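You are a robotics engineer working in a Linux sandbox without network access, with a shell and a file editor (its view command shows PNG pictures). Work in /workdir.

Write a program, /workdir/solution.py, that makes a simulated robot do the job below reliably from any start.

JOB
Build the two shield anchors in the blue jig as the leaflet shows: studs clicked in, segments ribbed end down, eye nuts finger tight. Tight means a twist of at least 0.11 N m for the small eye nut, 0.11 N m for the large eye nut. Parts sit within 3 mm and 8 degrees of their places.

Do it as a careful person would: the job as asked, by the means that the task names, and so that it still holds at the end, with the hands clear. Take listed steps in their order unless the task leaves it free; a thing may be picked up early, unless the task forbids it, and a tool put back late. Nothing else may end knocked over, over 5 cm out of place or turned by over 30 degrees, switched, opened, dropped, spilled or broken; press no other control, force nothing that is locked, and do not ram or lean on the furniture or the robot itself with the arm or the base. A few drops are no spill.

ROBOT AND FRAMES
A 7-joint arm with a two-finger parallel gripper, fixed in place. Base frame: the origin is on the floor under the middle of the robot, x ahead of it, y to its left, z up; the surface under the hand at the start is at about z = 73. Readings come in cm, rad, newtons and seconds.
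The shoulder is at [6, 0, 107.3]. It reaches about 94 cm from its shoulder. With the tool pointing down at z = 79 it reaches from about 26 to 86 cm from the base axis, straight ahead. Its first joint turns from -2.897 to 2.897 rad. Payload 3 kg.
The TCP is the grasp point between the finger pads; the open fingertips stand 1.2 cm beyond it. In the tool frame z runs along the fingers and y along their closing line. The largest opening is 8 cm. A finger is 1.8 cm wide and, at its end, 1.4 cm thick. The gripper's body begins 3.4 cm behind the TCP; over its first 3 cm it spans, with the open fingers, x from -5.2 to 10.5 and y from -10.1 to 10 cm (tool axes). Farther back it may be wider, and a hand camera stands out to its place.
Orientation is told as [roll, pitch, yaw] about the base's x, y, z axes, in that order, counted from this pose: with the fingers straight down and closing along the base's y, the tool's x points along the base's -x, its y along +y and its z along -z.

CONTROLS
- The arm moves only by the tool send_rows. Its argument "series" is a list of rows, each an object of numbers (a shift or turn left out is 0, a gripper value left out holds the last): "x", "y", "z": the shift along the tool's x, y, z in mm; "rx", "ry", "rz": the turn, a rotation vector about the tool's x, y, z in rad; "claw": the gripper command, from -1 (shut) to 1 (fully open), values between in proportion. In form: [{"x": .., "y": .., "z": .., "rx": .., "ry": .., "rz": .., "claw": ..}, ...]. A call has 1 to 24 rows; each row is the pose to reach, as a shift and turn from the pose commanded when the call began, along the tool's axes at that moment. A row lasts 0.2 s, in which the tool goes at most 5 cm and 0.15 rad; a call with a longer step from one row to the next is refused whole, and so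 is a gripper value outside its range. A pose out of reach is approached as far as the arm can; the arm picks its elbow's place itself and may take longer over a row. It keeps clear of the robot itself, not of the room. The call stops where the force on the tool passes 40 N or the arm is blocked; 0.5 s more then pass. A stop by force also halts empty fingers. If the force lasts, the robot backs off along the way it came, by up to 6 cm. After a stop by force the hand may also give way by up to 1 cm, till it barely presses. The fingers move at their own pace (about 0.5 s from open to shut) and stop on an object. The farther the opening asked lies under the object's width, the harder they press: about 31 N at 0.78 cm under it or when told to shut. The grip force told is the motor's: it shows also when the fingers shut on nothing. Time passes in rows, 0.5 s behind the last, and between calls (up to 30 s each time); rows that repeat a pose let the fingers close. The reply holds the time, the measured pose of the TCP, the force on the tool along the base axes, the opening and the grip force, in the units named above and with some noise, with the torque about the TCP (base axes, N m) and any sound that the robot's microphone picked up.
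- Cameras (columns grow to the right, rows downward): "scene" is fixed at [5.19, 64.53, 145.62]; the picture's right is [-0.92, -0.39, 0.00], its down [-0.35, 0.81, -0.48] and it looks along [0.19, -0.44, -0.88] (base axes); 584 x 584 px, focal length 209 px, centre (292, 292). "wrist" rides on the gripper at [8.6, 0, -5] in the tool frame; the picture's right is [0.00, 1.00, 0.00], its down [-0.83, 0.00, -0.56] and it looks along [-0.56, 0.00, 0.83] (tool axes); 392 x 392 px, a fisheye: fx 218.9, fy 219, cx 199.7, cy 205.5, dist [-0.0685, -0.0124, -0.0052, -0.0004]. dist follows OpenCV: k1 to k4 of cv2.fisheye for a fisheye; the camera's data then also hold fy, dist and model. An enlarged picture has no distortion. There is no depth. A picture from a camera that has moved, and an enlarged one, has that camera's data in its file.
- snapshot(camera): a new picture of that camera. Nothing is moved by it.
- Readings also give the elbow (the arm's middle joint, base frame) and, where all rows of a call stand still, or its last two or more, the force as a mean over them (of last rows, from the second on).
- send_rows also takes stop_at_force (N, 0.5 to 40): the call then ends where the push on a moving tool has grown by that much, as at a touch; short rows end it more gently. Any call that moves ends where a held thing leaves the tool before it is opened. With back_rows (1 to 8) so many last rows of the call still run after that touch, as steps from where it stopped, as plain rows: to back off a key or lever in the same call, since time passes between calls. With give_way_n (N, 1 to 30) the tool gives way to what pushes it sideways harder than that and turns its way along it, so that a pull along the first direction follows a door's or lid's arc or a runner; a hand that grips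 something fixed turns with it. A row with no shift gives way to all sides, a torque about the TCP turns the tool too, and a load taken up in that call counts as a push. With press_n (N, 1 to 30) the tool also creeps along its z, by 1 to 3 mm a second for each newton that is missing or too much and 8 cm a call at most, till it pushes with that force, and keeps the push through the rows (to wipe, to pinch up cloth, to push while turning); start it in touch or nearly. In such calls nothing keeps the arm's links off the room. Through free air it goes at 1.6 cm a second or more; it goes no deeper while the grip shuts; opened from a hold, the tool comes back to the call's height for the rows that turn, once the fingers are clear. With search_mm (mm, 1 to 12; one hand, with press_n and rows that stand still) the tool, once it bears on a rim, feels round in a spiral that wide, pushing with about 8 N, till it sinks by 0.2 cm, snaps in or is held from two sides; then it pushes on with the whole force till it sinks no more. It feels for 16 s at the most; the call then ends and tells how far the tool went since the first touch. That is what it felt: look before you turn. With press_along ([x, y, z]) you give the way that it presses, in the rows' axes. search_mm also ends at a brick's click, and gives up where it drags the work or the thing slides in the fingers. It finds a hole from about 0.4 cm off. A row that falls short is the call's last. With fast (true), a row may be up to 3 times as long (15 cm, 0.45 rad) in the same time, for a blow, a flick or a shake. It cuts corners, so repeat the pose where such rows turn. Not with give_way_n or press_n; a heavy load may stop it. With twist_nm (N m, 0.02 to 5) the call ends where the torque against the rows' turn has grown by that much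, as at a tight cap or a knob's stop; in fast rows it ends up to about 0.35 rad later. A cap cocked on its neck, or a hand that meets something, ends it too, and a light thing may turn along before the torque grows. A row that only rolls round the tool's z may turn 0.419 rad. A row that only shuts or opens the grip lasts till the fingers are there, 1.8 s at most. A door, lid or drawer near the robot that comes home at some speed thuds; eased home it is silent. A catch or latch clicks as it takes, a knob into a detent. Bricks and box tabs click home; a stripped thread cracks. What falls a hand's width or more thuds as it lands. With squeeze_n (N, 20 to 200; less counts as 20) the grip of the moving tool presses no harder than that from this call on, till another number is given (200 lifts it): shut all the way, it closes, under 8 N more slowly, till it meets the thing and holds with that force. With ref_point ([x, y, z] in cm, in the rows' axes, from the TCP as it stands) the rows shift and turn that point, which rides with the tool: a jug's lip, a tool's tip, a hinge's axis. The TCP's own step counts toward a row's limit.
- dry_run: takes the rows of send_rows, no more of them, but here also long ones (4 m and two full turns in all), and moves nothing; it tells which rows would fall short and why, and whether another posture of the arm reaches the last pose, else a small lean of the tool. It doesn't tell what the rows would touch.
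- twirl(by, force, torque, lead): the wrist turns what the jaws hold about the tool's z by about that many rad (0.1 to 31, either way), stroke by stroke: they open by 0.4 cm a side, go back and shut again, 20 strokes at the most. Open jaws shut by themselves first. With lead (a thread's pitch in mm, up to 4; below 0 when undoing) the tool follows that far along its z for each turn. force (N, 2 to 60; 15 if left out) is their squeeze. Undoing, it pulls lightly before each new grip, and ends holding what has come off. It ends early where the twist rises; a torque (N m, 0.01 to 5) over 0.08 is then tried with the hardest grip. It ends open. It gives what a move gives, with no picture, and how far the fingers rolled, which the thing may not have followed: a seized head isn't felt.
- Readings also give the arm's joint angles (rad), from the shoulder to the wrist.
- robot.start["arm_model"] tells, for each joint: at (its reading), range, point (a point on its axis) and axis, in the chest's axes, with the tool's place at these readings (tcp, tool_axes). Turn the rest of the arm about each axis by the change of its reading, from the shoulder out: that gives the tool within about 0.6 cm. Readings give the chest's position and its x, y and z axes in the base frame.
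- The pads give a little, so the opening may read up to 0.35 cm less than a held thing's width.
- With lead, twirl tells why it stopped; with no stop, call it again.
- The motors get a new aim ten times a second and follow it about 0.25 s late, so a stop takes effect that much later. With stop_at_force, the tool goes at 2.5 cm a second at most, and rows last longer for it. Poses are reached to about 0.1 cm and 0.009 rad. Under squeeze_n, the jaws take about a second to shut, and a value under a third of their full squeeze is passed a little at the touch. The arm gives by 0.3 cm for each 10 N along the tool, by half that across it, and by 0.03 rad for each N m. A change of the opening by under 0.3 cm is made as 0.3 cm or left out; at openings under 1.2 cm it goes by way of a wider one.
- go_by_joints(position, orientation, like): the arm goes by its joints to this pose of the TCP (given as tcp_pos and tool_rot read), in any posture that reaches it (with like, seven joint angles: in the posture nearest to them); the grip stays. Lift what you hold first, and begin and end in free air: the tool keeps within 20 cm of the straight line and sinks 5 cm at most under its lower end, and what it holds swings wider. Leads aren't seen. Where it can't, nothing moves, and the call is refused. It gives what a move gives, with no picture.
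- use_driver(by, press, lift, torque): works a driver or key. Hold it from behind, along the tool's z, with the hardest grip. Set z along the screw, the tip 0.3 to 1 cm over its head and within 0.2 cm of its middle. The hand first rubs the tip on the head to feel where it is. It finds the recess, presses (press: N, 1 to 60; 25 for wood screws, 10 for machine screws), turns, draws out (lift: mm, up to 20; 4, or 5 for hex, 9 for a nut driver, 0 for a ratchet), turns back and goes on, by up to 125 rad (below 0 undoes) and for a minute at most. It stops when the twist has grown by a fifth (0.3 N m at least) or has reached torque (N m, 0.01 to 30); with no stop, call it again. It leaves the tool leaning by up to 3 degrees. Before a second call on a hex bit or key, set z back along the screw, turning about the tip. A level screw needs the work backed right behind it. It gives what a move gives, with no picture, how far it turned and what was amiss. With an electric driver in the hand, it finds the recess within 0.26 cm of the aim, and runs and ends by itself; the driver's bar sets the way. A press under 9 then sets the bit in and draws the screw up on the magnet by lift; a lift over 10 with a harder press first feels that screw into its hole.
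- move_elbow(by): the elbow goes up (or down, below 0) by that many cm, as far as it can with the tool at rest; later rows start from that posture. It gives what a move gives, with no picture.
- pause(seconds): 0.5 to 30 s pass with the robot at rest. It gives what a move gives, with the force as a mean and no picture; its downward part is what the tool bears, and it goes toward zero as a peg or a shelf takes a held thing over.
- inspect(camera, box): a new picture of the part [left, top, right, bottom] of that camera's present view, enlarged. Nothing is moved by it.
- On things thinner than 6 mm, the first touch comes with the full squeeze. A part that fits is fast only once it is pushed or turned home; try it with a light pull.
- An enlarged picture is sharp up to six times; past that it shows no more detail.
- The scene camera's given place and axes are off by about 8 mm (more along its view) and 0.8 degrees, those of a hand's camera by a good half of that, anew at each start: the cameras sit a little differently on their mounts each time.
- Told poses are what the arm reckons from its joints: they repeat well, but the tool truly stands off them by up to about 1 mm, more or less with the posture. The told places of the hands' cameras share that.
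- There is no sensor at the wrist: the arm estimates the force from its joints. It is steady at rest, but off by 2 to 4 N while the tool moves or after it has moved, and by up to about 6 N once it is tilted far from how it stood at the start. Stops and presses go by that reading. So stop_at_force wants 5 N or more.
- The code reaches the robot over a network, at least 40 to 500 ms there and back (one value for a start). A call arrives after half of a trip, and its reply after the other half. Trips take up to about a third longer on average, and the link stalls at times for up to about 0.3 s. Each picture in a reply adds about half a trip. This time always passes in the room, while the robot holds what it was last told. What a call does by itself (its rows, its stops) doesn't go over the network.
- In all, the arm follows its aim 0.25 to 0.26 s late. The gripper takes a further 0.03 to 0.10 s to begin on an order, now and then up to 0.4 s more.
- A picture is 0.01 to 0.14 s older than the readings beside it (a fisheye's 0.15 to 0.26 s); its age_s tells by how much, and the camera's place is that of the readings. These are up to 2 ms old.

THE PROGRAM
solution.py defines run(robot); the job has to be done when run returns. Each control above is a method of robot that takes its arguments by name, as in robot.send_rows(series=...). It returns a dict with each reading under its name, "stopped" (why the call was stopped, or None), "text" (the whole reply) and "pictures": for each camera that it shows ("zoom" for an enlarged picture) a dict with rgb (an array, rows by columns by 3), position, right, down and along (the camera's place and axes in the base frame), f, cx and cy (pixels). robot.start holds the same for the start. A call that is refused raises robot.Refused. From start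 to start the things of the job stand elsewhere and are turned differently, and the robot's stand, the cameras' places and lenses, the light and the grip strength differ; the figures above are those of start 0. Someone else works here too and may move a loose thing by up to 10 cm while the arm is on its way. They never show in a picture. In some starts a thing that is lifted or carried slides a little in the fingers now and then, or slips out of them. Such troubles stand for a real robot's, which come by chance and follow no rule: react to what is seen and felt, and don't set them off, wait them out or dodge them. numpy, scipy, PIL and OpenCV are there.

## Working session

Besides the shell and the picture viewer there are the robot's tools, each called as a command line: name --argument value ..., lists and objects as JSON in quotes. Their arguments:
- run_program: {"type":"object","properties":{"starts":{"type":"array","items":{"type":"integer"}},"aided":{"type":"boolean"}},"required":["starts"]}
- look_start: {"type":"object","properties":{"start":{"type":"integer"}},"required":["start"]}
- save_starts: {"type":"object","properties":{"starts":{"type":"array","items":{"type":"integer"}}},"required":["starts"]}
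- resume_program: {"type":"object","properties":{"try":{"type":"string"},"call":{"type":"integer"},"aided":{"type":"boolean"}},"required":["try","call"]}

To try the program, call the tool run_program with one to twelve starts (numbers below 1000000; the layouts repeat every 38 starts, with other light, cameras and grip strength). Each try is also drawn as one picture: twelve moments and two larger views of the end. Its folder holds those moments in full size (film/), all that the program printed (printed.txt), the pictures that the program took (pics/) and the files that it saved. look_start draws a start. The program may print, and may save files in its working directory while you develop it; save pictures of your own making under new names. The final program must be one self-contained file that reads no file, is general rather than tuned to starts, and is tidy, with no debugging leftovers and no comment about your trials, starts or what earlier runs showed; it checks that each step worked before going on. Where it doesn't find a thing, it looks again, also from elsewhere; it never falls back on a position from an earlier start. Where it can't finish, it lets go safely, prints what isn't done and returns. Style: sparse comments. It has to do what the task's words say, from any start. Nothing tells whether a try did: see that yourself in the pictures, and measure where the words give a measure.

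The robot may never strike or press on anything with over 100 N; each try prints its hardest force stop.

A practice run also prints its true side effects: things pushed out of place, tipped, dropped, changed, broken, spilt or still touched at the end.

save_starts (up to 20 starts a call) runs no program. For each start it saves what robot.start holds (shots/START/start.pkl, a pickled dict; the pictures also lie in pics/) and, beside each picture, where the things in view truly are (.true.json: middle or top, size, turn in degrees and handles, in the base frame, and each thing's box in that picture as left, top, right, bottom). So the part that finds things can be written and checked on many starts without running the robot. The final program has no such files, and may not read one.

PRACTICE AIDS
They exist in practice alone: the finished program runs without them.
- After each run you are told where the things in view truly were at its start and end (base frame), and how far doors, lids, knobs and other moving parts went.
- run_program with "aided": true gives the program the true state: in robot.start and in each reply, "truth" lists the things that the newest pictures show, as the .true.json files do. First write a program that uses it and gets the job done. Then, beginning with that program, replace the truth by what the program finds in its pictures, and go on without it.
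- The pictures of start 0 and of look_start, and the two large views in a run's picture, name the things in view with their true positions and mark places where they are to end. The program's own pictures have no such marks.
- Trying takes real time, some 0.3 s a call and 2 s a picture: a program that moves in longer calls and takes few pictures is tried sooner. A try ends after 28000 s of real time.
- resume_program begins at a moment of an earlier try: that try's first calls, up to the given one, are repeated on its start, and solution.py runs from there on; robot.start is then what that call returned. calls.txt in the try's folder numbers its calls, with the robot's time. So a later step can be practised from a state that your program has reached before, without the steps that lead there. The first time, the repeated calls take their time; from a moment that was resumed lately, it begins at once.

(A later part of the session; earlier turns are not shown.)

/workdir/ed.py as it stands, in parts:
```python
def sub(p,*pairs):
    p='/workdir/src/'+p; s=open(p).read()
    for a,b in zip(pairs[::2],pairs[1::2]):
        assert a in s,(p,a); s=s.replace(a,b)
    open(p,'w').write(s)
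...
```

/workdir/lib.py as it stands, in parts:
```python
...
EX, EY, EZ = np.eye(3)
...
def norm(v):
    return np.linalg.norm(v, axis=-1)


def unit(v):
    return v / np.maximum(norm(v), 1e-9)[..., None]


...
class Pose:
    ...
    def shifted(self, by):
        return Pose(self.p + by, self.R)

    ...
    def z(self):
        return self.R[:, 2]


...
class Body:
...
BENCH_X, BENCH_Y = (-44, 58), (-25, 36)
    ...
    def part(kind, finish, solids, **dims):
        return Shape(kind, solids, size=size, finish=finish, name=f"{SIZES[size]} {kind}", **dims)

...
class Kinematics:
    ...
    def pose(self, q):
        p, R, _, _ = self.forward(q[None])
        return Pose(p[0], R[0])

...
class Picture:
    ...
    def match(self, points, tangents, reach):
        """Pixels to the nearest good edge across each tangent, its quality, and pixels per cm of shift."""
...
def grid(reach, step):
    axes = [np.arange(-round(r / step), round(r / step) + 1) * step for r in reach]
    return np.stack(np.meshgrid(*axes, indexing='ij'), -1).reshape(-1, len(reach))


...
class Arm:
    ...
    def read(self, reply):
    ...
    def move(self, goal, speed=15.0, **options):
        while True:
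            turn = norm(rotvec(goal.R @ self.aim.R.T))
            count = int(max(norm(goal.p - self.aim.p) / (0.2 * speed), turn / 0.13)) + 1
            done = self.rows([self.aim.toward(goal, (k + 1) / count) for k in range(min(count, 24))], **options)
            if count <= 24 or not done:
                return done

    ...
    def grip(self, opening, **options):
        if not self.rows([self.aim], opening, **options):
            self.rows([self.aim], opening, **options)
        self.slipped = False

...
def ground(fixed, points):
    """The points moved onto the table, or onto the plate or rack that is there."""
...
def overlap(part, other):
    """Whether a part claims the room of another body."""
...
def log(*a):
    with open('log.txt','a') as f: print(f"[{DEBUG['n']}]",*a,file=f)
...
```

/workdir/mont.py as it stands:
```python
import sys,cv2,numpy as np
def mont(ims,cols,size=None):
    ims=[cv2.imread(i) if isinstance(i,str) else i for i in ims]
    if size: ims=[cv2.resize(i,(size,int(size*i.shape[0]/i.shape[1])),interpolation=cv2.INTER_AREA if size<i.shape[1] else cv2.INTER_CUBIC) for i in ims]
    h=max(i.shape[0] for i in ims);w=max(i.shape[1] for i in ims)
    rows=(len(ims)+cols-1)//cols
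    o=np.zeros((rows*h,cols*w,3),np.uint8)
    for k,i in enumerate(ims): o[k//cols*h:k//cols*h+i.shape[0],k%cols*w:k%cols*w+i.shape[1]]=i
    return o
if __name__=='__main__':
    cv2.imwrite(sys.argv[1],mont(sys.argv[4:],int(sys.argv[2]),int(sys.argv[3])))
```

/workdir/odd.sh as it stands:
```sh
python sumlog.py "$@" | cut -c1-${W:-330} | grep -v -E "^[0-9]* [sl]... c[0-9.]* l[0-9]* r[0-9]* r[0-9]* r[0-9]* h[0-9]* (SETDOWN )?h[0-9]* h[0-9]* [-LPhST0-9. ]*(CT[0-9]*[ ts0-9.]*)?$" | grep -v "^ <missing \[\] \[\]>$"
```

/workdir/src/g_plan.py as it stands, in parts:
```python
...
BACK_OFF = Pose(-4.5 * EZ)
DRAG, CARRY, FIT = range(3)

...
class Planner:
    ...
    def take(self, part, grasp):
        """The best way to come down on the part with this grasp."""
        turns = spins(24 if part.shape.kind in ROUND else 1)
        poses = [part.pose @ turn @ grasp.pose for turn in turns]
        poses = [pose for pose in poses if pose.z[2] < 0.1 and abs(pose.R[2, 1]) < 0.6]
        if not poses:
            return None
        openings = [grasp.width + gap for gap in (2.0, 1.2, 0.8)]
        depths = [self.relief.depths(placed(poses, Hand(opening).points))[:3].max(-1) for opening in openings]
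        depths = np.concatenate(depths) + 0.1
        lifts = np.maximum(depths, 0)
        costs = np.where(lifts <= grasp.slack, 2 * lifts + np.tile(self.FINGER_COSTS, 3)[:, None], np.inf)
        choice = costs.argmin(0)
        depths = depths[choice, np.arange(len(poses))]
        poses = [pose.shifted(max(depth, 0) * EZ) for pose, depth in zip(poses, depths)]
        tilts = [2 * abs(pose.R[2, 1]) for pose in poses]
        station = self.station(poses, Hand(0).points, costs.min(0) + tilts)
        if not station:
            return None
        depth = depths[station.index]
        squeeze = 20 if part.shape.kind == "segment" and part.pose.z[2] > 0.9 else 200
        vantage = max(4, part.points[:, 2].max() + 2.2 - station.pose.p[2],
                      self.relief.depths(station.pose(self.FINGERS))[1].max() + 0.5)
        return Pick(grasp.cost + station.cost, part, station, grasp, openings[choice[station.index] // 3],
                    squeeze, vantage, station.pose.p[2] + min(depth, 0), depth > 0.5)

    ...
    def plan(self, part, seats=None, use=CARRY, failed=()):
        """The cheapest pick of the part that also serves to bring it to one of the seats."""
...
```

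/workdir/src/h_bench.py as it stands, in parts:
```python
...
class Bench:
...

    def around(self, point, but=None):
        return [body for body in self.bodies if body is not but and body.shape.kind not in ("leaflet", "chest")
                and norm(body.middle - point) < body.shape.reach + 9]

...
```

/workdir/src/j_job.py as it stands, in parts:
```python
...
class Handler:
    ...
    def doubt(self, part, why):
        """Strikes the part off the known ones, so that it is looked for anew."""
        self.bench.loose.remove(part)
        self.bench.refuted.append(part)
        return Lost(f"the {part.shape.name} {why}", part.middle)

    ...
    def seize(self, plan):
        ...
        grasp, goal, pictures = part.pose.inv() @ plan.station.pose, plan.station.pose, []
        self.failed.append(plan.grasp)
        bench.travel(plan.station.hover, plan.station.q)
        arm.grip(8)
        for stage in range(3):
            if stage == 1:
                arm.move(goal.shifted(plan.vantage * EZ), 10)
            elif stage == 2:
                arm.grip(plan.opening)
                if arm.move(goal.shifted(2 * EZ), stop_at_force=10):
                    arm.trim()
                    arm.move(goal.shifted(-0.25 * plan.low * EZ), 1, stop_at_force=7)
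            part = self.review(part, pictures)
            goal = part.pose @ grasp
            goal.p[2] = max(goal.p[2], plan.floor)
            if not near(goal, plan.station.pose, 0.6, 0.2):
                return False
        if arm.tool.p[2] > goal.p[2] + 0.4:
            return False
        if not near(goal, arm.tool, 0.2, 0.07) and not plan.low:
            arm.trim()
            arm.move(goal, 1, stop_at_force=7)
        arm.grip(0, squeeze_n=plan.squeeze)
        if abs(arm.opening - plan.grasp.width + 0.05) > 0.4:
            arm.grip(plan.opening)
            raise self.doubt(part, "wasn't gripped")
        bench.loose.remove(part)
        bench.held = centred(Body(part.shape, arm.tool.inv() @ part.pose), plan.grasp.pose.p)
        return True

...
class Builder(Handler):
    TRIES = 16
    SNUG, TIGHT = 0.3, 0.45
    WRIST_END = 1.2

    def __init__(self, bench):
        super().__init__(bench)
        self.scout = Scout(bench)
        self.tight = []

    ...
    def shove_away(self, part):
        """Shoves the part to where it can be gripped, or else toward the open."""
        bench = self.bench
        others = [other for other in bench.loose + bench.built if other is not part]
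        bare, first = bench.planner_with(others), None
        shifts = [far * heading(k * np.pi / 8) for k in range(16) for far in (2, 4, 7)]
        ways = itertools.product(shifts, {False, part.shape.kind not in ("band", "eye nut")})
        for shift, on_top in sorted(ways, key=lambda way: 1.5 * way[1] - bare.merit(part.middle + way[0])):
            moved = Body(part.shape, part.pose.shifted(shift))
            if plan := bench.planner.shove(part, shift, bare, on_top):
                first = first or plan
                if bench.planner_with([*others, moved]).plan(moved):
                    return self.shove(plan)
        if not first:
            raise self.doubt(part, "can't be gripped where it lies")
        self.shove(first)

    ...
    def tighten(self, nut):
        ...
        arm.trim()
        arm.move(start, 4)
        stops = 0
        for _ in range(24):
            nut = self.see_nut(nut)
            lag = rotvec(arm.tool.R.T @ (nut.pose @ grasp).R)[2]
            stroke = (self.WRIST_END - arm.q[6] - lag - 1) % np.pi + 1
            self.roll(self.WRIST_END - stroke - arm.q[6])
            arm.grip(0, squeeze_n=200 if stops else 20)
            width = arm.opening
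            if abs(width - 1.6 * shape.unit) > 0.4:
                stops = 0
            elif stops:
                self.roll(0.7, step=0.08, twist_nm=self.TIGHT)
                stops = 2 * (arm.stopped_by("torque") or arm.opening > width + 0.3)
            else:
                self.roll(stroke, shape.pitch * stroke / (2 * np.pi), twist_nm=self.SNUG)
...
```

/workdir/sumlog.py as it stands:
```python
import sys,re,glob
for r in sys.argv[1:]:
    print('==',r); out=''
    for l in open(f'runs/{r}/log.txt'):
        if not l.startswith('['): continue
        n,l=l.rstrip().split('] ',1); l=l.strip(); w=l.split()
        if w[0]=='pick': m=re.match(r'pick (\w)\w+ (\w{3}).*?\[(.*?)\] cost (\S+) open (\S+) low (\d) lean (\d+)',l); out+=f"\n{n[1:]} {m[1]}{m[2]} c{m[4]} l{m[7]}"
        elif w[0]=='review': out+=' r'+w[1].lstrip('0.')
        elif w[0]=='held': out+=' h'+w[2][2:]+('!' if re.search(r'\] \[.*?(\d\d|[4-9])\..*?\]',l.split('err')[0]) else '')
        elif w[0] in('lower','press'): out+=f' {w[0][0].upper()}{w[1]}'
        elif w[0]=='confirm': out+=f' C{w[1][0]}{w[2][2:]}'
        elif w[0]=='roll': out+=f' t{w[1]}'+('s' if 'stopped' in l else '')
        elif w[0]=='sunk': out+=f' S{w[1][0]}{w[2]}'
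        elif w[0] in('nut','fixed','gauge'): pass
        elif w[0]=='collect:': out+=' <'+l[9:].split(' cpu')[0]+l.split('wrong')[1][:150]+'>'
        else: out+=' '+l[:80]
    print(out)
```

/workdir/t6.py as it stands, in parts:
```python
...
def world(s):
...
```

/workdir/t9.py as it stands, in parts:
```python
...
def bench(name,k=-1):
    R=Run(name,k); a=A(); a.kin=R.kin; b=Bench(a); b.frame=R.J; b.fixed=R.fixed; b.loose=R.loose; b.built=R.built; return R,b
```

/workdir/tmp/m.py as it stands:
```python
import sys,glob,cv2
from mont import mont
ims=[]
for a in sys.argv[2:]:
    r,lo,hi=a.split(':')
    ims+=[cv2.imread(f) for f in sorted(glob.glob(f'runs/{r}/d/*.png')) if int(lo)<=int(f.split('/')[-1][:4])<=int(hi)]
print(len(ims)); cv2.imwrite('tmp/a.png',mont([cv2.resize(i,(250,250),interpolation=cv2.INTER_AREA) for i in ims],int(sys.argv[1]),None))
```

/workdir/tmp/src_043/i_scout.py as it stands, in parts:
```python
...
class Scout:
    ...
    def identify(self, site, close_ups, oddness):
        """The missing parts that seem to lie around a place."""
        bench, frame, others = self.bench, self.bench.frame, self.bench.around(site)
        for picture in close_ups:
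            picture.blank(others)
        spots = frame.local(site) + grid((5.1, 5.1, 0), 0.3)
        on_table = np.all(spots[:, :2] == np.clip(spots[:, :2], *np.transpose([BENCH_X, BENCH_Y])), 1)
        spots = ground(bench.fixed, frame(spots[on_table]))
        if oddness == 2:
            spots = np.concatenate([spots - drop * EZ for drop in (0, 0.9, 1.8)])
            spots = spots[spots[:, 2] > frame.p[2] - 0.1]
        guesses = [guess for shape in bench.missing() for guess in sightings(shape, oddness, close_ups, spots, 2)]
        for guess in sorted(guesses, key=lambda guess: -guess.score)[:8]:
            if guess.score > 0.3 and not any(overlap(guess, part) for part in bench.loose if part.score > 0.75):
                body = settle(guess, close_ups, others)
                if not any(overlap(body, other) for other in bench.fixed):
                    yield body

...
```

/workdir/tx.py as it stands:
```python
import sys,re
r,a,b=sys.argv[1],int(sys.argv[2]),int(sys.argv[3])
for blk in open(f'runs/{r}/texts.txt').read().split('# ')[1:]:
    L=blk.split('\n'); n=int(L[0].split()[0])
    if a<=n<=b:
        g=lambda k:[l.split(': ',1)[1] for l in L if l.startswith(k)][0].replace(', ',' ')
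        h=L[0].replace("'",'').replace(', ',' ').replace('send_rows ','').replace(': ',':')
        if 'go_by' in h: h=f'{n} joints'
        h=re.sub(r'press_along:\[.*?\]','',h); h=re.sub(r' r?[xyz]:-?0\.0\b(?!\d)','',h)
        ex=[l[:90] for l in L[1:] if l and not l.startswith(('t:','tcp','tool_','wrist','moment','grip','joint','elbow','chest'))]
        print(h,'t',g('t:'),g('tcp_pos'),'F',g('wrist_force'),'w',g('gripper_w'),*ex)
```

```bash
cd /workdir && W=260 bash odd.sh 044_start162 044_start165 044_start168 | sed 's/<missing \[\] \[\] /</g; s/ shield//g' | cut -c1-230; grep -n -B3 -A12 "64\b.* N\|force on the tool pass" runs/044_start154/texts.txt | grep -i "stopped\|^[0-9]*-#" | cut -c1-300 | head
```

```text
== 044_start162
169 sstu c0.0 l0 r63 r66 r74 h77 FORCED DROP [-9.  2. 26.] RECOVER the small stud slipped out <[('small stud', 0.7, [56.9, 53.5, 74.0], 92)]>
329 sstu c2.3 l13 r55 r60 r72 h75! SETDOWN h68 h63 L-0.08
519 sseg c0.5 l0 r48 r50 r62 h64 FORCED DROP [14. -5. 24.] RECOVER the small segment slipped out <[('small segment', 0.78, [66.4, 22.3, 73.5], 90)]> SHOVE small segment [14.7 -1.3  0.6] [-1.9 -4.6 -0. ] 0 top cost 3.4 r50 RECOVER 
849 lseg c0.1 l0 r56 r58 r71 h69 FORCED DROP [23.  0. 25.] RECOVER the large segment slipped out <[('large segment', 0.77, [74.2, 27.5, 77.3], 0), ('large segment', 0.79, [73.5, 18.0, 80.0], 0)]>
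918 lseg c0.1 l0 r49 r58 r70 h65 FORCED DROP [ 9.  0. 25.] RECOVER the large segment slipped out <missing ['large segment'] [] []> lodged large segment 0.51 [6.9  0.83 3.33] err[-1.58 -0.5   0.24] tilt 3/3 <missing [] []> SHOVE la
1597 lseg c3.4 l7 r48 REPLAN SHOVE large segment [20.9  5.2  1.1] [3.5 3.5 0. ] 8  cost 1.0 r51 RECOVER the large segment had to be shoved <missing ['large segment'] [] []> lodged large segment 0.46 [6.98 0.87 3.16] err[-1.53 -0.5
1953 lseg c3.1 l0 r46 r47 r74 h71 SETDOWN h70 h75 L0.15 EXC Traceback (most recent call last):
== 044_start165
164 sstu c0.0 l0 r72 r70 r69 h73 FORCED DROP [-11.   4.  26.] RECOVER the small stud slipped out <[('small stud', 0.73, [62.8, 13.9, 76.5], 91)]>
382 sseg c1.1 l8 r46 r49 r70 h72 FORCED DROP [-16.   5.  24.] RECOVER the small segment slipped out <[('small segment', 0.92, [63.2, 29.1, 77.6], 0), ('small segment', 0.77, [60.4, 4.3, 73.6], 90)]>
464 sseg c1.3 l0 r47 r47 r72 h68 h70 h65 L1.16 CT58 SHOVE small segment [-10.9   6.4   0.6] [3.5 3.5 0. ] 8  cost 3.7 r58 RECOVER the small segment had to be shoved <[('small segment', 0.75, [63.1, 2.4, 73.6], 90)]> SHOVE small se
1106 sseg c2.6 l0 r56 r55 r75 h55! SETDOWN h00 h42 L-0.34
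1132 sseg c0.4 l0 rLOST RECOVER the small segment has moved <[('small segment', 0.78, [40.5, -37.9, 74.5], 90)]>
1278 lseg c2.4 l38 r52 r51 r63 h64 FORCED DROP [ 5.  5. 25.] RECOVER the large segment slipped out <[('large segment', 0.81, [63.1, -17.0, 77.3], 0), ('large segment', 0.75, [62.1, -12.1, 73.6], 90)]>
1372 lseg c3.5 l38 r36 r54 r68 h69 h61 h64 L0.17 CT66 SHOVE large segment [5.6 8.1 0.6] [ 8.  0. -0.] 8  cost 12.8 r55 RECOVER the large segment had to be shoved <[('large segment', 0.74, [60.8, -18.8, 73.6], 90)]>
1492 lseg c0.1 l0 r48 r45 r62 h67 FORCED DROP [13. -2. 25.] RECOVER the large segment slipped out <[('large segment', 0.79, [45.3, -15.9, 73.6], 90)]>
1659 lban c0.0 l0 r69 r71 r62 h65 FORCED DROP [ 24. -10.  18.] RECOVER the large band slipped out <[('large band', 0.86, [44.4, -29.9, 74.4], 0)]>
1684 lban c0.2 l8 r63 r68 r67 h69 h70 h69 L1.90 L1.62 P-1.10 h69! ST-2.43 L-0.57 CT71
1714 sfer c0.3 l8 r46 r46 r66 h69 FORCED DROP [-10.  -8.  18.] RECOVER the small ferrule slipped out <[('small ferrule', 0.83, [46.1, 2.4, 73.6], 0)]>
1767 lfer c0.6 l16 r30 REPLAN
1770 lfer c0.3 l8 r35 r42 r68 h71 FORCED DROP [11. -6. 18.] RECOVER the large ferrule slipped out <[('large ferrule', 0.83, [43.7, -19.4, 73.6], 180)]>
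1820 lfer c2.1 l34 r59 r55 r55 h60 h57 h58 L2.00 h62 SF0.09 h58 h61 L1.65 h63 ST-0.23 L0.04 CT70
1862 swas c0.0 l0 r74 r79 r73 h76 FORCED DROP [-13.   1.  18.] RECOVER the small washer slipped out <[('small washer', 0.81, [56.1, 6.8, 73.6], 14)]>
1891 swas c12.3 l40 r70 r70 r78 RECOVER the small washer wasn't gripped <[('small washer', 0.82, [53.4, 7.2, 73.7], 17)]>
1945 lwas c0.0 l0 r76 REPLAN
1948 lwas c0.2 l8 r70 r65 r55 h84 FORCED DROP [13.  1. 18.] RECOVER the large washer slipped out <[('large washer', 0.84, [55.1, -19.9, 73.7], 15)]> SHOVE large washer [13.4  1.1  0.7] [-0.  8.  0.] 0  cost 6.9 r78 RECOVER the lar
== 044_start168
198 sstu c0.0 l0 r69 r67 r74 h76 FORCED DROP [-10.   3.  26.] RECOVER the small stud slipped out <[('small stud', 0.84, [44.8, 49.1, 79.7], 0)]>
305 lstu c0.0 l0 r66 r69 r66 h69 FORCED DROP [17.  4. 28.] RECOVER the large stud slipped out <[('large stud', 0.78, [59.6, 44.9, 74.3], 91)]> SHOVE large stud [4.  9.8 1.3] [-4.6  1.9 -0. ] 8  cost 13.1 r65 RECOVER the large stud
786 sseg c0.9 l0 r53 r55 r71 h65 FORCED DROP [-11.   2.  24.] RECOVER the small segment slipped out <[('small segment', 0.96, [33.7, 69.4, 77.6], 0), ('small segment', 0.95, [30.2, 72.9, 77.6], 0), ('small segment', 0.82, [39.9, 5
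1015 lseg c0.0 l0 r43 r41 r75 h79 FORCED DROP [28. -3. 25.] RECOVER the large segment slipped out <[('large segment', 0.84, [79.7, 34.7, 77.3], 0), ('large segment', 0.79, [63.3, 41.1, 77.3], 0), ('large segment', 0.83, [65.1, 13.
1137 lseg c1.7 l15 rLOST RECOVER the large segment has moved <[('large segment', 0.83, [65.1, 13.4, 74.6], 93), ('large segment', 0.73, [59.6, 53.9, 73.7], 89)]>
1237 lseg c0.1 l0 r53 r55 r63 h67 h63 h76 L1.27 CT57 SHOVE large segment [-2.4 16.2  0.6] [-5.7 -5.7 -0. ] 0 top cost 13.5 r68 SHOVE large segment [-2.4 16.2  0.6] [ 3.1 -7.4  0. ] 0 top cost 4.2 r65 RECOVER the large segment had 
1415 sban c0.0 l0 r74 r70 r71 h68 h67 h67 L1.91 L1.04 P0.94 h73! SF0.00 h72 h73 L1.88 L1.62 P-2.11 h75 ST-3.37 L-1.69 CT70
1457 lban c0.0 l0 r69 r69 r69 h69 FORCED DROP [21. -7. 18.] RECOVER the large band slipped out <[('large band', 0.87, [59.7, 21.0, 74.4], 0)]>
1482 lban c0.2 l8 r66 r68 r65 h67 h67 h68 L1.96 L1.64 P0.68 h61! SF-0.30 h70 h68 L1.90 L0.03 h67 ST-1.08 L-0.16 h66 ST-0.76 CT72
1523 sfer c0.0 l0 r46 r49 r71 h66 FORCED DROP [-13.  -0.  18.] RECOVER the small ferrule slipped out <[('small ferrule', 0.84, [31.0, 54.2, 74.5], 0)]>
1576 lfer c1.0 l15 r45 r44 r73 h70 FORCED DROP [ 6. -4. 18.] RECOVER the large ferrule slipped out <[('large ferrule', 0.85, [49.5, 26.5, 73.6], 180)]>
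1627 lfer c2.5 l34 rLOST RECOVER the large ferrule has moved <[('large ferrule', 0.76, [62.9, 18.8, 75.8], 89)]>
9015:stopped in row 1: the force on the tool passed its limit at 64 N (the readings are from after the stop); the commanded pose is now the measured one
9016-# 1068 send_rows {'squeeze_n': 200, 'rows': 1, 'last': {'x': 0.0, 'y': 0.0, 'z': 0.0, 'rx': 0.0, 'ry': 0.0, 'rz': 0.0, 'claw': -1.0}} 
9031-# 1069 send_rows {'rows': 1, 'last': {'x': 0.0, 'y': 0.0, 'z': 0.0, 'rx': 0.0, 'ry': 0.0, 'rz': 0.0, 'claw': 0.65}} 
9046-# 1070 send_rows {'rows': 6, 'last': {'x': -38.971, 'y': -1.038, 'z': -148.282, 'rx': 0.0, 'ry': 0.0, 'rz': 0.0}} 
9060-# 1071 send_rows {'rows': 1, 'last': {'x': 0.0, 'y': 0.0, 'z': 0.0, 'rx': 0.0, 'ry': 0.0, 'rz': 0.0, 'claw': 1.0}} 
9075-# 1072 go_by_joints {'position': [60.63008252925867, 9.063903280487825, 105.75210666145972], 'orientation': [0.0, 0.0, 0.8320235370170883], 'like': [0.16592445729555555, 0.0313751054810064, -0.0016808505968535917, 2.0658425045853686, 0.0001752577988546056, 1.0444562279178045, -0.667757316044773
9088-# 1074 go_by_joints {'position': [55.84115255498803, 24.372731913966653, 105.7520126348281], 'orientation': [0.0, 0.0, -0.2151740141795092], 'like': [0.454945033519404, 0.03423542141146981, -0.0002686122880115312, 2.062274422319153, 0.00012622759706744767, 1.0451631893680189, 0.6698973215330924
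9101-# 1076 go_by_joints {'position': [76.05989966955848, 9.680563396481997, 92.40327848472722], 'orientation': [0.0, 0.0, -0.43779113471943387], 'like': [0.14964617451453546, 0.6393059841026008, -0.01553719609365136, 1.5247198510169786, 0.011247167773560869, 0.9777340548951402, 0.5688241187135918]}
9114-# 1078 go_by_joints {'position': [76.55871706827341, 2.6053182772190975, 92.40322807126711], 'orientation': [0.0, 0.0, 0.6094064164771636], 'like': [0.04345323695687529, 0.6355748930475021, -0.008318856289017906, 1.5309906089069047, 0.006033822894449577, 0.9751330068065436, -0.5758907849754482]
9127-# 1080 go_by_joints {'position': [66.92004119358826, 17.811785207353395, 92.4874224158225], 'orientation': [0.0, 0.0, 0.8624544187636752], 'like': [0.29209078560254204, 0.42577662686619777, -0.008440256325245392, 1.8753647829980196, 0.004759870651117052, 0.8405513886368908, -0.5810977543880239]
```

```bash
cd /workdir && python tx.py 044_start154 1058 1069 | cut -c1-260; grep -A7 "^\[105[0-9]\] pick" runs/044_start154/log.txt | cut -c1-200; for r in 162 165 168 160; do echo $r; grep -h "SHOVE\|DRAG" runs/044_start$r/log.txt | cut -c1-120; done; grep -h "^\[1[2-9].*\(pick\|RECOV\|REPL\)" runs/044_start162/log.txt | tail -12| cut -c1-150; python tmp/m.py 6 044_start154:1055:1110 044_start165:490:1135 044_start162:1140:1970
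```

```text
1058 joints t 1366.5 [71.75 20.35 90.99] F [-0.2 -1.4 -0.7] w 7.96
1059 {rows:1 last:{x:0.0 claw:1.0}}  t 1367.3 [71.75 20.33 91.01] F [-0.2 -1.5 -0.6] w 7.96 mean force: [-0.18, -1.51, -0.57]
1061 {rows:6 last:{x:29.534 y:0.107 z:110.203}}  t 1369.3 [71.67 20.32 79.53] F [0.8 -0.7 1.2] w 7.96
1063 {rows:1 last:{x:0.0 claw:0.65}}  t 1370.6 [71.66 20.3 79.54] F [0.8 -0.6 1.0] w 6.56 mean force: [0.82, -0.66, 1.01]
1064 {stop_at_force:10 rows:1 last:{x:5.543 y:0.259 z:19.22}}  t 1372.0 [71.66 20.31 77.49] F [-1.3 -0.1 0.3] w 6.56
1065 {stop_at_force:7 rows:11 last:{x:5.918 y:-0.195 z:21.098 rx:0.002 ry:0.003 rz:-0.002}}  t 1374.8 [71.75 20.26 75.39] F [0.7 0.4 1.0] w 6.56
1067 {squeeze_n:200 rows:1 last:{x:0.0 claw:-1.0}}  t 1376.1 [71.75 20.21 75.66] F [-0.9 -0.5 2.1] w 0.0 mean force: [-0.34, -0.87, 4.06] stops so far: 1, the hardest at 64 N stopped in row 1: the force on the tool passed its limit at 64 N (the readings are fr
1068 {squeeze_n:200 rows:1 last:{x:0.0 claw:-1.0}}  t 1376.9 [71.78 20.16 75.66] F [-0.7 -0.9 1.0] w 0.0 mean force: [-0.73, -0.75, 1.28] stops so far: 1, the hardest at 64 N
1069 {rows:1 last:{x:0.0 claw:0.65}}  t 1378.1 [71.84 20.18 75.64] F [-0.8 -0.9 0.2] w 6.57 mean force: [-0.65, -1.06, 0.23] stops so far: 1, the hardest at 64 N
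[1057] pick large washer [14.4  1.3  1. ] cost 3.8 open 6.6 low 1 lean 15
[1060]   review 0.80 0.79 [-0.01 -0.    0.  ] err[0.14 0.1  0.08] tilt 0/0
[1062]   review 0.82 0.83 [-0.02 -0.04  0.  ] err[0.13 0.06 0.08] tilt 0/0
[1066]   review 0.69 0.79 [-0.04  0.01 -0.  ] err[0.09 0.07 0.08] tilt 0/0
[1069] RECOVER the large washer wasn't gripped
[1083] collect: missing [] cpu 82 settles 69 wrong [] [('large washer', 0.83, [71.7, 21.2, 74.1], 0)]
[1083] pick large washer [14.2  1.6  1. ] cost 3.8 open 6.6 low 1 lean 15
[1087]   review 0.77 0.77 [-0.03  0.02  0.  ] err[0.06 0.14 0.08] tilt 0/0
162
[612]   SHOVE small segment [14.7 -1.3  0.6] [-1.9 -4.6 -0. ] 0 top cost 3.4
[1158]   SHOVE large segment [21.4  4.8  1.7] [3.5 3.5 0. ] 8  cost 0.7
[1161]   SHOVE large segment [20.6  5.   1.3] [3.5 3.5 0. ] 8  cost 0.5
[1164]   SHOVE large segment [20.8  4.4  1.5] [0. 8. 0.] 0 top cost 0.0
[1390]   SHOVE large segment [-44.7   2.2   4.3] [ 3.1 -7.4 -0. ] 8 top cost 4.2
[1393]   SHOVE large segment [-45.3   2.2   4.3] [ 7.4 -3.1  0. ] 8 top cost 13.8
[1398]   SHOVE large segment [-44.8   2.6   4.3] [ 5.7 -5.7 -0. ] 8 top cost 4.2
[1403]   SHOVE large segment [-45.2   2.3   5.3] [ 3.1 -7.4 -0. ] 8 top cost 13.8
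[1408]   SHOVE large segment [-45.7   2.4   6.4] [ 5.7 -5.7 -0. ] 8 top cost 13.8
[1411]   SHOVE large segment [-45.8   2.5   7.4] [ 5.7 -5.7 -0. ] 8 top cost 13.8
[1601]   SHOVE large segment [20.9  5.2  1.1] [3.5 3.5 0. ] 8  cost 1.0
[1846]   SHOVE large segment [24.2  7.   1. ] [-3.5  3.5  0. ] 8  cost 0.9
165
[492]   SHOVE small segment [-10.9   6.4   0.6] [3.5 3.5 0. ] 8  cost 3.7
[555]   SHOVE small segment [-8.9  9.1  0.6] [-3. -0.  0.] 0  cost 13.3
[622]   SHOVE small segment [-11.    8.8   0.6] [2.1 2.1 0. ] 0  cost 1.4
[681]   SHOVE small segment [-10.1  10.6   0.6] [-1.1 -2.8 -0. ] 0  cost 8.4
[752]   SHOVE small segment [-10.9   8.3   0.6] [2.1 2.1 0. ] 0  cost 1.4
[807]   SHOVE small segment [-10.1   9.9   0.6] [-2.1 -2.1 -0. ] 0  cost 13.4
[882]   SHOVE small segment [-10.9   8.9   0.6] [2.1 2.1 0. ] 0  cost 1.4
[937]   SHOVE small segment [-9.7 10.1  0.6] [ 2.1 -2.1 -0. ] 0  cost 3.9
[1008]   SHOVE small segment [-9.2  9.3  0.6] [-1.9 -4.6 -0. ] 0 top cost 13.1
[1401]   SHOVE large segment [5.6 8.1 0.6] [ 8.  0. -0.] 8  cost 12.8
[1973]   SHOVE large washer [13.4  1.1  0.7] [-0.  8.  0.] 0  cost 6.9
168
[387]   SHOVE large stud [4.  9.8 1.3] [-4.6  1.9 -0. ] 8  cost 13.1
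[451]   SHOVE large stud [4.  9.8 1.3] [-4.6  1.9 -0. ] 8  cost 13.1
[515]   SHOVE large stud [4.  9.8 1.3] [-4.6  1.9 -0. ] 8  cost 13.1
[586]   SHOVE large stud [ 2.7 11.8  1.3] [-4.6 -1.9 -0. ] 0 top cost 1.8
[653]   SHOVE large stud [-1.8  9.9  1.2] [-4.6  1.9 -0. ] 0  cost 7.6
[1267]   SHOVE large segment [-2.4 16.2  0.6] [-5.7 -5.7 -0. ] 0 top cost 13.5
[1270]   SHOVE large segment [-2.4 16.2  0.6] [ 3.1 -7.4  0. ] 0 top cost 4.2
160
[834]   SHOVE small segment [-16.3   5.5   1. ] [2.8 1.1 0. ] 0  cost 0.7
[898]   SHOVE small segment [-15.7   6.    0.5] [ 2.8 -1.2  0. ] 0 top cost 0.1
[1199]   SHOVE small segment [-13.4   1.4   1.1] [0. 8. 0.] 0  cost 1.4
[2148]   DRAG [-8.315 -3.444  0.   ]
[169] pick small stud [-22.5  10.8   6.4] cost 0.0 open 3.6 low 0 lean 0
[185] RECOVER the small stud slipped out
[1420] RECOVER the large segment had to be shoved
[1597] pick large segment [20.7  4.8  1.2] cost 3.4 open 4.8 low 1 lean 7
[1601]   REPLAN
[1611] RECOVER the large segment had to be shoved
[1856] RECOVER the large segment had to be shoved
[1930] pick large segment [23.6  7.3  0.7] cost 2.1 open 4.8 low 1 lean 0
[1953] pick large segment [ 24.5 -10.    1.5] cost 3.1 open 4.8 low 1 lean 0
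58
```

View /workdir/tmp/a.png

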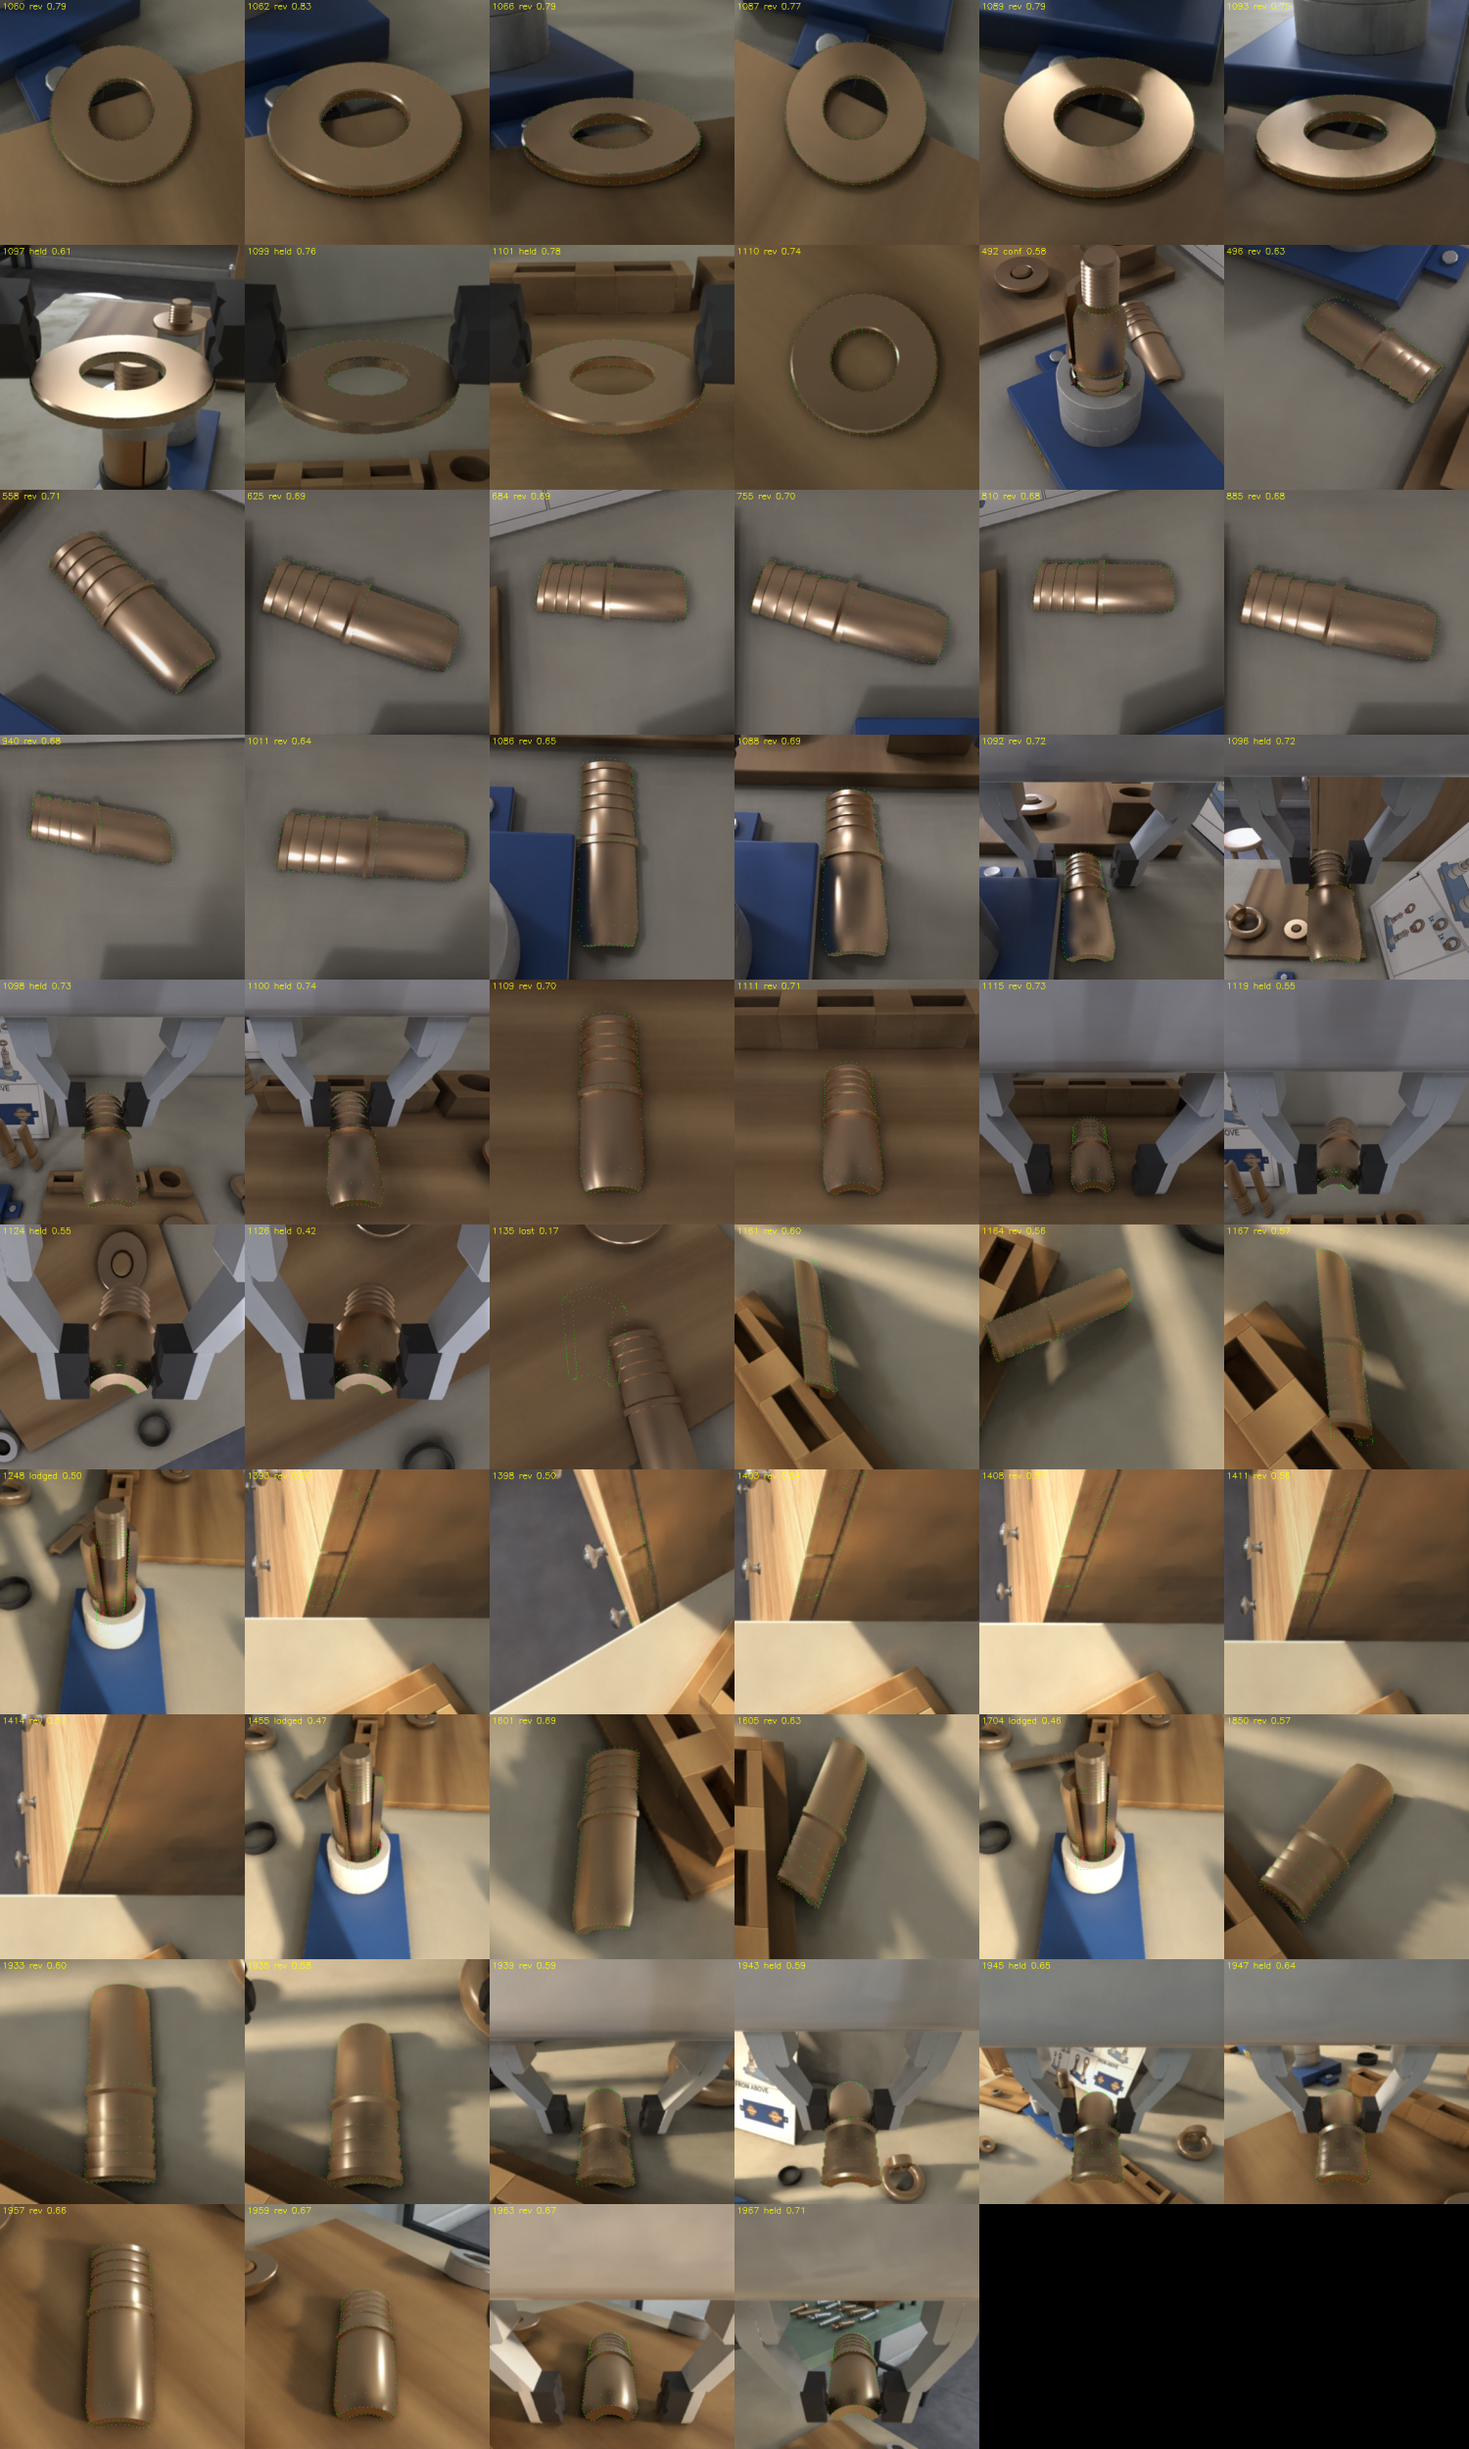

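```bash
cd /workdir && export OMP_NUM_THREADS=1 && for r in runs/0{35,38,39,41}_*; do echo -n "$(basename $r | sed 's/_start/:/') $(grep -c slipped $r/printed.txt) $(grep Stopped $r/printed.txt | cut -c9-50); "; done; echo; cat > tmp/e.py <<'E'
from ed import *
sub('j_job.py','TRIES = 16','TRIES = 30',
'''        arm.grip(0, squeeze_n=plan.squeeze)
        if abs(arm.opening - plan.grasp.width + 0.05) > 0.4:
            arm.grip(plan.opening)
            raise self.doubt(part, "wasn't gripped")
''','''        for squeeze in sorted({GENTLE, plan.squeeze}):
            arm.grip(0, squeeze_n=squeeze)
            if abs(arm.opening - plan.grasp.width + 0.05) > 0.4:
                arm.grip(plan.opening)
                raise self.doubt(part, "wasn't gripped")
''','squeeze_n=200 if stops else 20','squeeze_n=FIRM if stops else GENTLE',
'''        ways = itertools.product(shifts, {False''','''        shifts = [x for x in shifts if sum(norm(part.middle + x - place) < 1.5 for place in self.parked) < 2]
        ways = itertools.product(shifts, {False''',
'''        arm.grip(plan.opening)
        if arm.move(start.shifted(3 * EZ), 10):''','''        self.parked.append(part.middle + plan.way - unit(plan.way))
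        arm.grip(plan.opening)
        if arm.move(start.shifted(3 * EZ), 10):''')
sub('g_plan.py','DRAG, CARRY, FIT = range(3)','GENTLE, FIRM = 20, 200\nDRAG, CARRY, FIT = range(3)',
'squeeze = 20 if part.shape.kind == "segment" and part.pose.z[2] > 0.9 else 200','squeeze = GENTLE if part.shape.kind == "segment" and part.pose.z[2] > 0.9 else FIRM')
sub('h_bench.py','''    def around(self, point''','''    def on_table(self, points):
        local = self.frame.local(points)[..., :2]
        return np.all(local == np.clip(local, *np.transpose([BENCH_X, BENCH_Y])), -1)

    def around(self, point''')
sub('i_scout.py','''        spots = frame.local(site) + grid((5.1, 5.1, 0), 0.3)
        on_table = np.all(spots[:, :2] == np.clip(spots[:, :2], *np.transpose([BENCH_X, BENCH_Y])), 1)
        spots = ground(bench.fixed, frame(spots[on_table]))
''','''        spots = site + grid((5.1, 5.1, 0), 0.3) @ frame.R.T
        spots = ground(bench.fixed, spots[bench.on_table(spots)])
''','''                if not any(overlap(body, other) for other in bench.fixed):''','''                if bench.on_table(body.middle) and not any(overlap(body, other) for other in bench.fixed):''')
E
python tmp/e.py && ./mk.sh; python - <<'E'
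from t9 import *
L=np.array([J.local(t.middle) for s in range(38) for J,T,_,_ in [world(s)] for t in T]); print(L.min(0),L.max(0))
E
grep -h "FORCED\|missing \['" runs/044_start159/log.txt | tail -8 | cut -c1-120; grep -h "err" runs/044_start159/log.txt | tail -3
```

```text
035:10 0 ; 035:13 0  the large ferrule couldn't be fitted.; 035:23 0 ; 035:28 0 ; 035:3 0 ; 035:32 1 ; 035:33 0 ; 035:45 0 ; 035:5 0 ; 035:56 2  the large segment couldn't be fitted.; 035:60 0 ; 035:63 2 ; 038:11 0 ; 038:12 0 ; 038:14 1 ; 038:15 0 ; 038:17 0 ; 038:19 0 ; 038:51 0 ; 038:54 1  the small segment couldn't be fitted.; 038:58 1 ; 038:6 0 ; 038:9 0 ; 038:94 0 ; 039:21 2 ; 039:26 0 ; 039:27 0 ; 039:29 4 ; 039:30 1  a small eye nut wasn't found.; 039:31 1 ; 039:34 1 ; 039:35 1 ; 039:36 1  the small stud couldn't be fitted.; 039:37 0 ; 039:40 0 ; 039:92 3 ; 041:114 0 ; 041:115 0 ; 041:116 0 ; 041:117 1 ; 041:118 1 ; 041:119 1 ; 041:121 0 ; 041:122 2 ; 041:136 0 ; 041:138 1  a large eye nut wasn't found.; 041:144 3  the large ferrule couldn't be fitted.; 041:150 0 ; 
[-42.25 -20.4    0.5 ] [49.356 26.35   7.1  ]
[967] collect: missing ['large band'] cpu 151 settles 181 wrong [] []
[1113] collect: missing ['large band'] cpu 185 settles 288 wrong [] 
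[1334] collect: missing ['large band'] cpu 218 settles 372 wrong [] []
[1478] collect: missing ['large band'] cpu 253 settles 476 wrong [] 
[1691] collect: missing ['large band'] cpu 282 settles 556 wrong [] []
[1837] collect: missing ['large band'] cpu 313 settles 654 wrong [] 
[1979] collect: missing ['large band'] cpu 343 settles 751 wrong [] 
[2117] collect: missing ['large band'] cpu 373 settles 868 wrong [] 
[1645]   review LOST 0.22 err[-63.24   8.82   2.8 ] tilt 83/173
[1696]   lodged large band 0.46 [6.5  0.19 6.49] err[-57.04  -3.41   6.13] tilt 27/173
    DEBUG['drop']=RNG.random()<{'segment':.25,'ferrule':.9}.get(shape.kind,.6); return old(self,shape)
```

```bash
cd /workdir && python - <<'E'
import re,glob,numpy as np,ast
for r in sorted(glob.glob('runs/03[589]_*')+glob.glob('runs/041_*')):
    L=open(r+'/log.txt').read().split('\n'); T=open(r+'/texts.txt').read()
    calls={int(m[1]):(m[2],ast.literal_eval(m[3])) for m in re.finditer(r'# (\d+) (\w+) .*?\n.*?tcp_pos: (\[.*?\])',T,re.S)}
    for i,l in enumerate(L):
        m=re.match(r'\[(\d+)\] RECOVER the (.*) slipped',l)
        if m:
            n=max(k for k in calls if k<=int(m[1])); c,p=calls[n]
            f=re.findall(r"\('%s', [\d.]+, (\[.*?\])"%m[2],L[i+1]); d=min([np.hypot(*(np.array(ast.literal_eval(x))-p)[:2]) for x in f] or [-1])
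            print(r[5:],m[2],c[:5],'h %.0f d %.0f'%(p[2]-73,d),'MISS'*("missing ['" in L[i+1]))
E
```

```text
035_start32 large band go_by h 18 d 1 
035_start56 large segment send_ h 19 d 2 
035_start56 large segment go_by h 25 d 13 
035_start63 small segment send_ h 24 d 0 
035_start63 small ferrule send_ h 18 d 0 
038_start14 small band send_ h 18 d 0 
038_start54 small segment send_ h 24 d 4 
038_start58 large segment send_ h 25 d 0 
039_start21 small eye nut send_ h 12 d 4 
039_start21 large segment send_ h 17 d 11 
039_start29 small segment send_ h 12 d 13 
039_start29 large segment send_ h 25 d 4 
039_start29 large ferrule send_ h 18 d 0 
039_start29 large eye nut send_ h 18 d 0 
039_start30 small band send_ h 11 d 0 
039_start31 large segment send_ h 25 d 0 
039_start34 large segment go_by h 25 d 8 
039_start35 large band send_ h 14 d 0 
039_start36 small stud go_by h 26 d 20 
039_start92 small segment go_by h 24 d 9 
039_start92 small segment send_ h 18 d 4 
039_start92 small segment send_ h 18 d 3 
041_start117 large segment send_ h 25 d 0 
041_start118 small segment send_ h 24 d 0 
041_start119 large band send_ h 18 d 0 
041_start122 large segment send_ h 25 d 0 
041_start122 large segment go_by h 25 d 4 
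041_start138 large eye nut send_ h 19 d 11 
041_start144 large stud send_ h 27 d 0 
041_start144 large segment send_ h 25 d 4 
041_start144 large ferrule go_by h 18 d 3 
```

```bash
cd /workdir && cat src/[a-w]_*.py > solution.py && awk 'length>120{print FILENAME":"FNR": "$0}' src/[a-w]_*.py; python - <<'E'
import ast,re,collections
s=open('solution.py').read(); t=ast.parse(s); W=collections.Counter(re.findall(r'\w+',s))
print('once:',[n for n in {x.name for x in ast.walk(t) if isinstance(x,(ast.FunctionDef,ast.ClassDef))}|{x.id for x in ast.walk(t) if isinstance(x,ast.Name) and isinstance(x.ctx,ast.Store)}|{x.attr for x in ast.walk(t) if isinstance(x,ast.Attribute) and isinstance(x.ctx,ast.Store)} if W[n]<2])
for f in ast.walk(t):
    if isinstance(f,ast.FunctionDef):
        st={x.id for x in ast.walk(f) if isinstance(x,ast.Name) and isinstance(x.ctx,ast.Store)}|{a.arg for a in f.args.args}; ld={x.id for x in ast.walk(f) if isinstance(x,ast.Name) and isinstance(x.ctx,ast.Load)}
        u=st-ld-{'_','self'}
        if u: print(f.name,u)
E
wc solution.py; grep -n "#" solution.py | cut -c1-130
```

```text
src/d_vision.py:85:         total, cos, sin = (cv2.GaussianBlur(weight * x, (0, 0), scale) for x in (1, np.cos(2 * angle), np.sin(2 * angle)))
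src/g_plan.py:100:     SHOVE_AXES = [turn.R @ TOOL_DOWN @ rot(15 * DEG * tilt) for turn in spins(24) for tilt in (0 * EX, EX, -EX, EY, -EY)]
src/i_scout.py:19:         return self.bench.go([self.arm.viewpoint(eye - back * heading(bearing), 0, R) for back in (0, 10) for R in axes])
src/i_scout.py:47:                 axes = [tool_axes(self.kin.bearing(jig.middle) + yaw * DEG, (lean + more) * DEG) for more in (0, 10, 20)]
src/j_job.py:461:         seen = search([home.turned(a * DEG * EZ) for a in turns], self.observe(home, 2, [0]), grid((0.2, 0.2, 1.5), 0.1),
src/j_job.py:471:         return self.arm.rows([self.arm.aim @ Pose(part * feed * EZ, rot(part * angle * EZ)) for part in parts], **options)
src/j_job.py:533:         names = [shape.name for shape in self.bench.missing().elements()] + [part.shape.name for part in self.bench.loose]
once: ['__call__', 'run', '__matmul__']
edges {'eye'}
edges {'eye'}
  2179  12441 106336 solution.py
18:# ---------------------------------------------------------------- poses
96:# ---------------------------------------------------------------- solids
97:# Each solid gives its signed distance and its edges (points, tangents) as seen from an eye.
285:# ---------------------------------------------------------------- the things of the job
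418:# ---------------------------------------------------------------- arm kinematics
498:# ---------------------------------------------------------------- pictures and model fitting
775:# ---------------------------------------------------------------- the robot
868:# ---------------------------------------------------------------- finding things
1101:# ---------------------------------------------------------------- planning
1373:# ---------------------------------------------------------------- the bench
1487:# ---------------------------------------------------------------- looking around
1637:# ---------------------------------------------------------------- handling parts
1834:# ---------------------------------------------------------------- building the anchors
```

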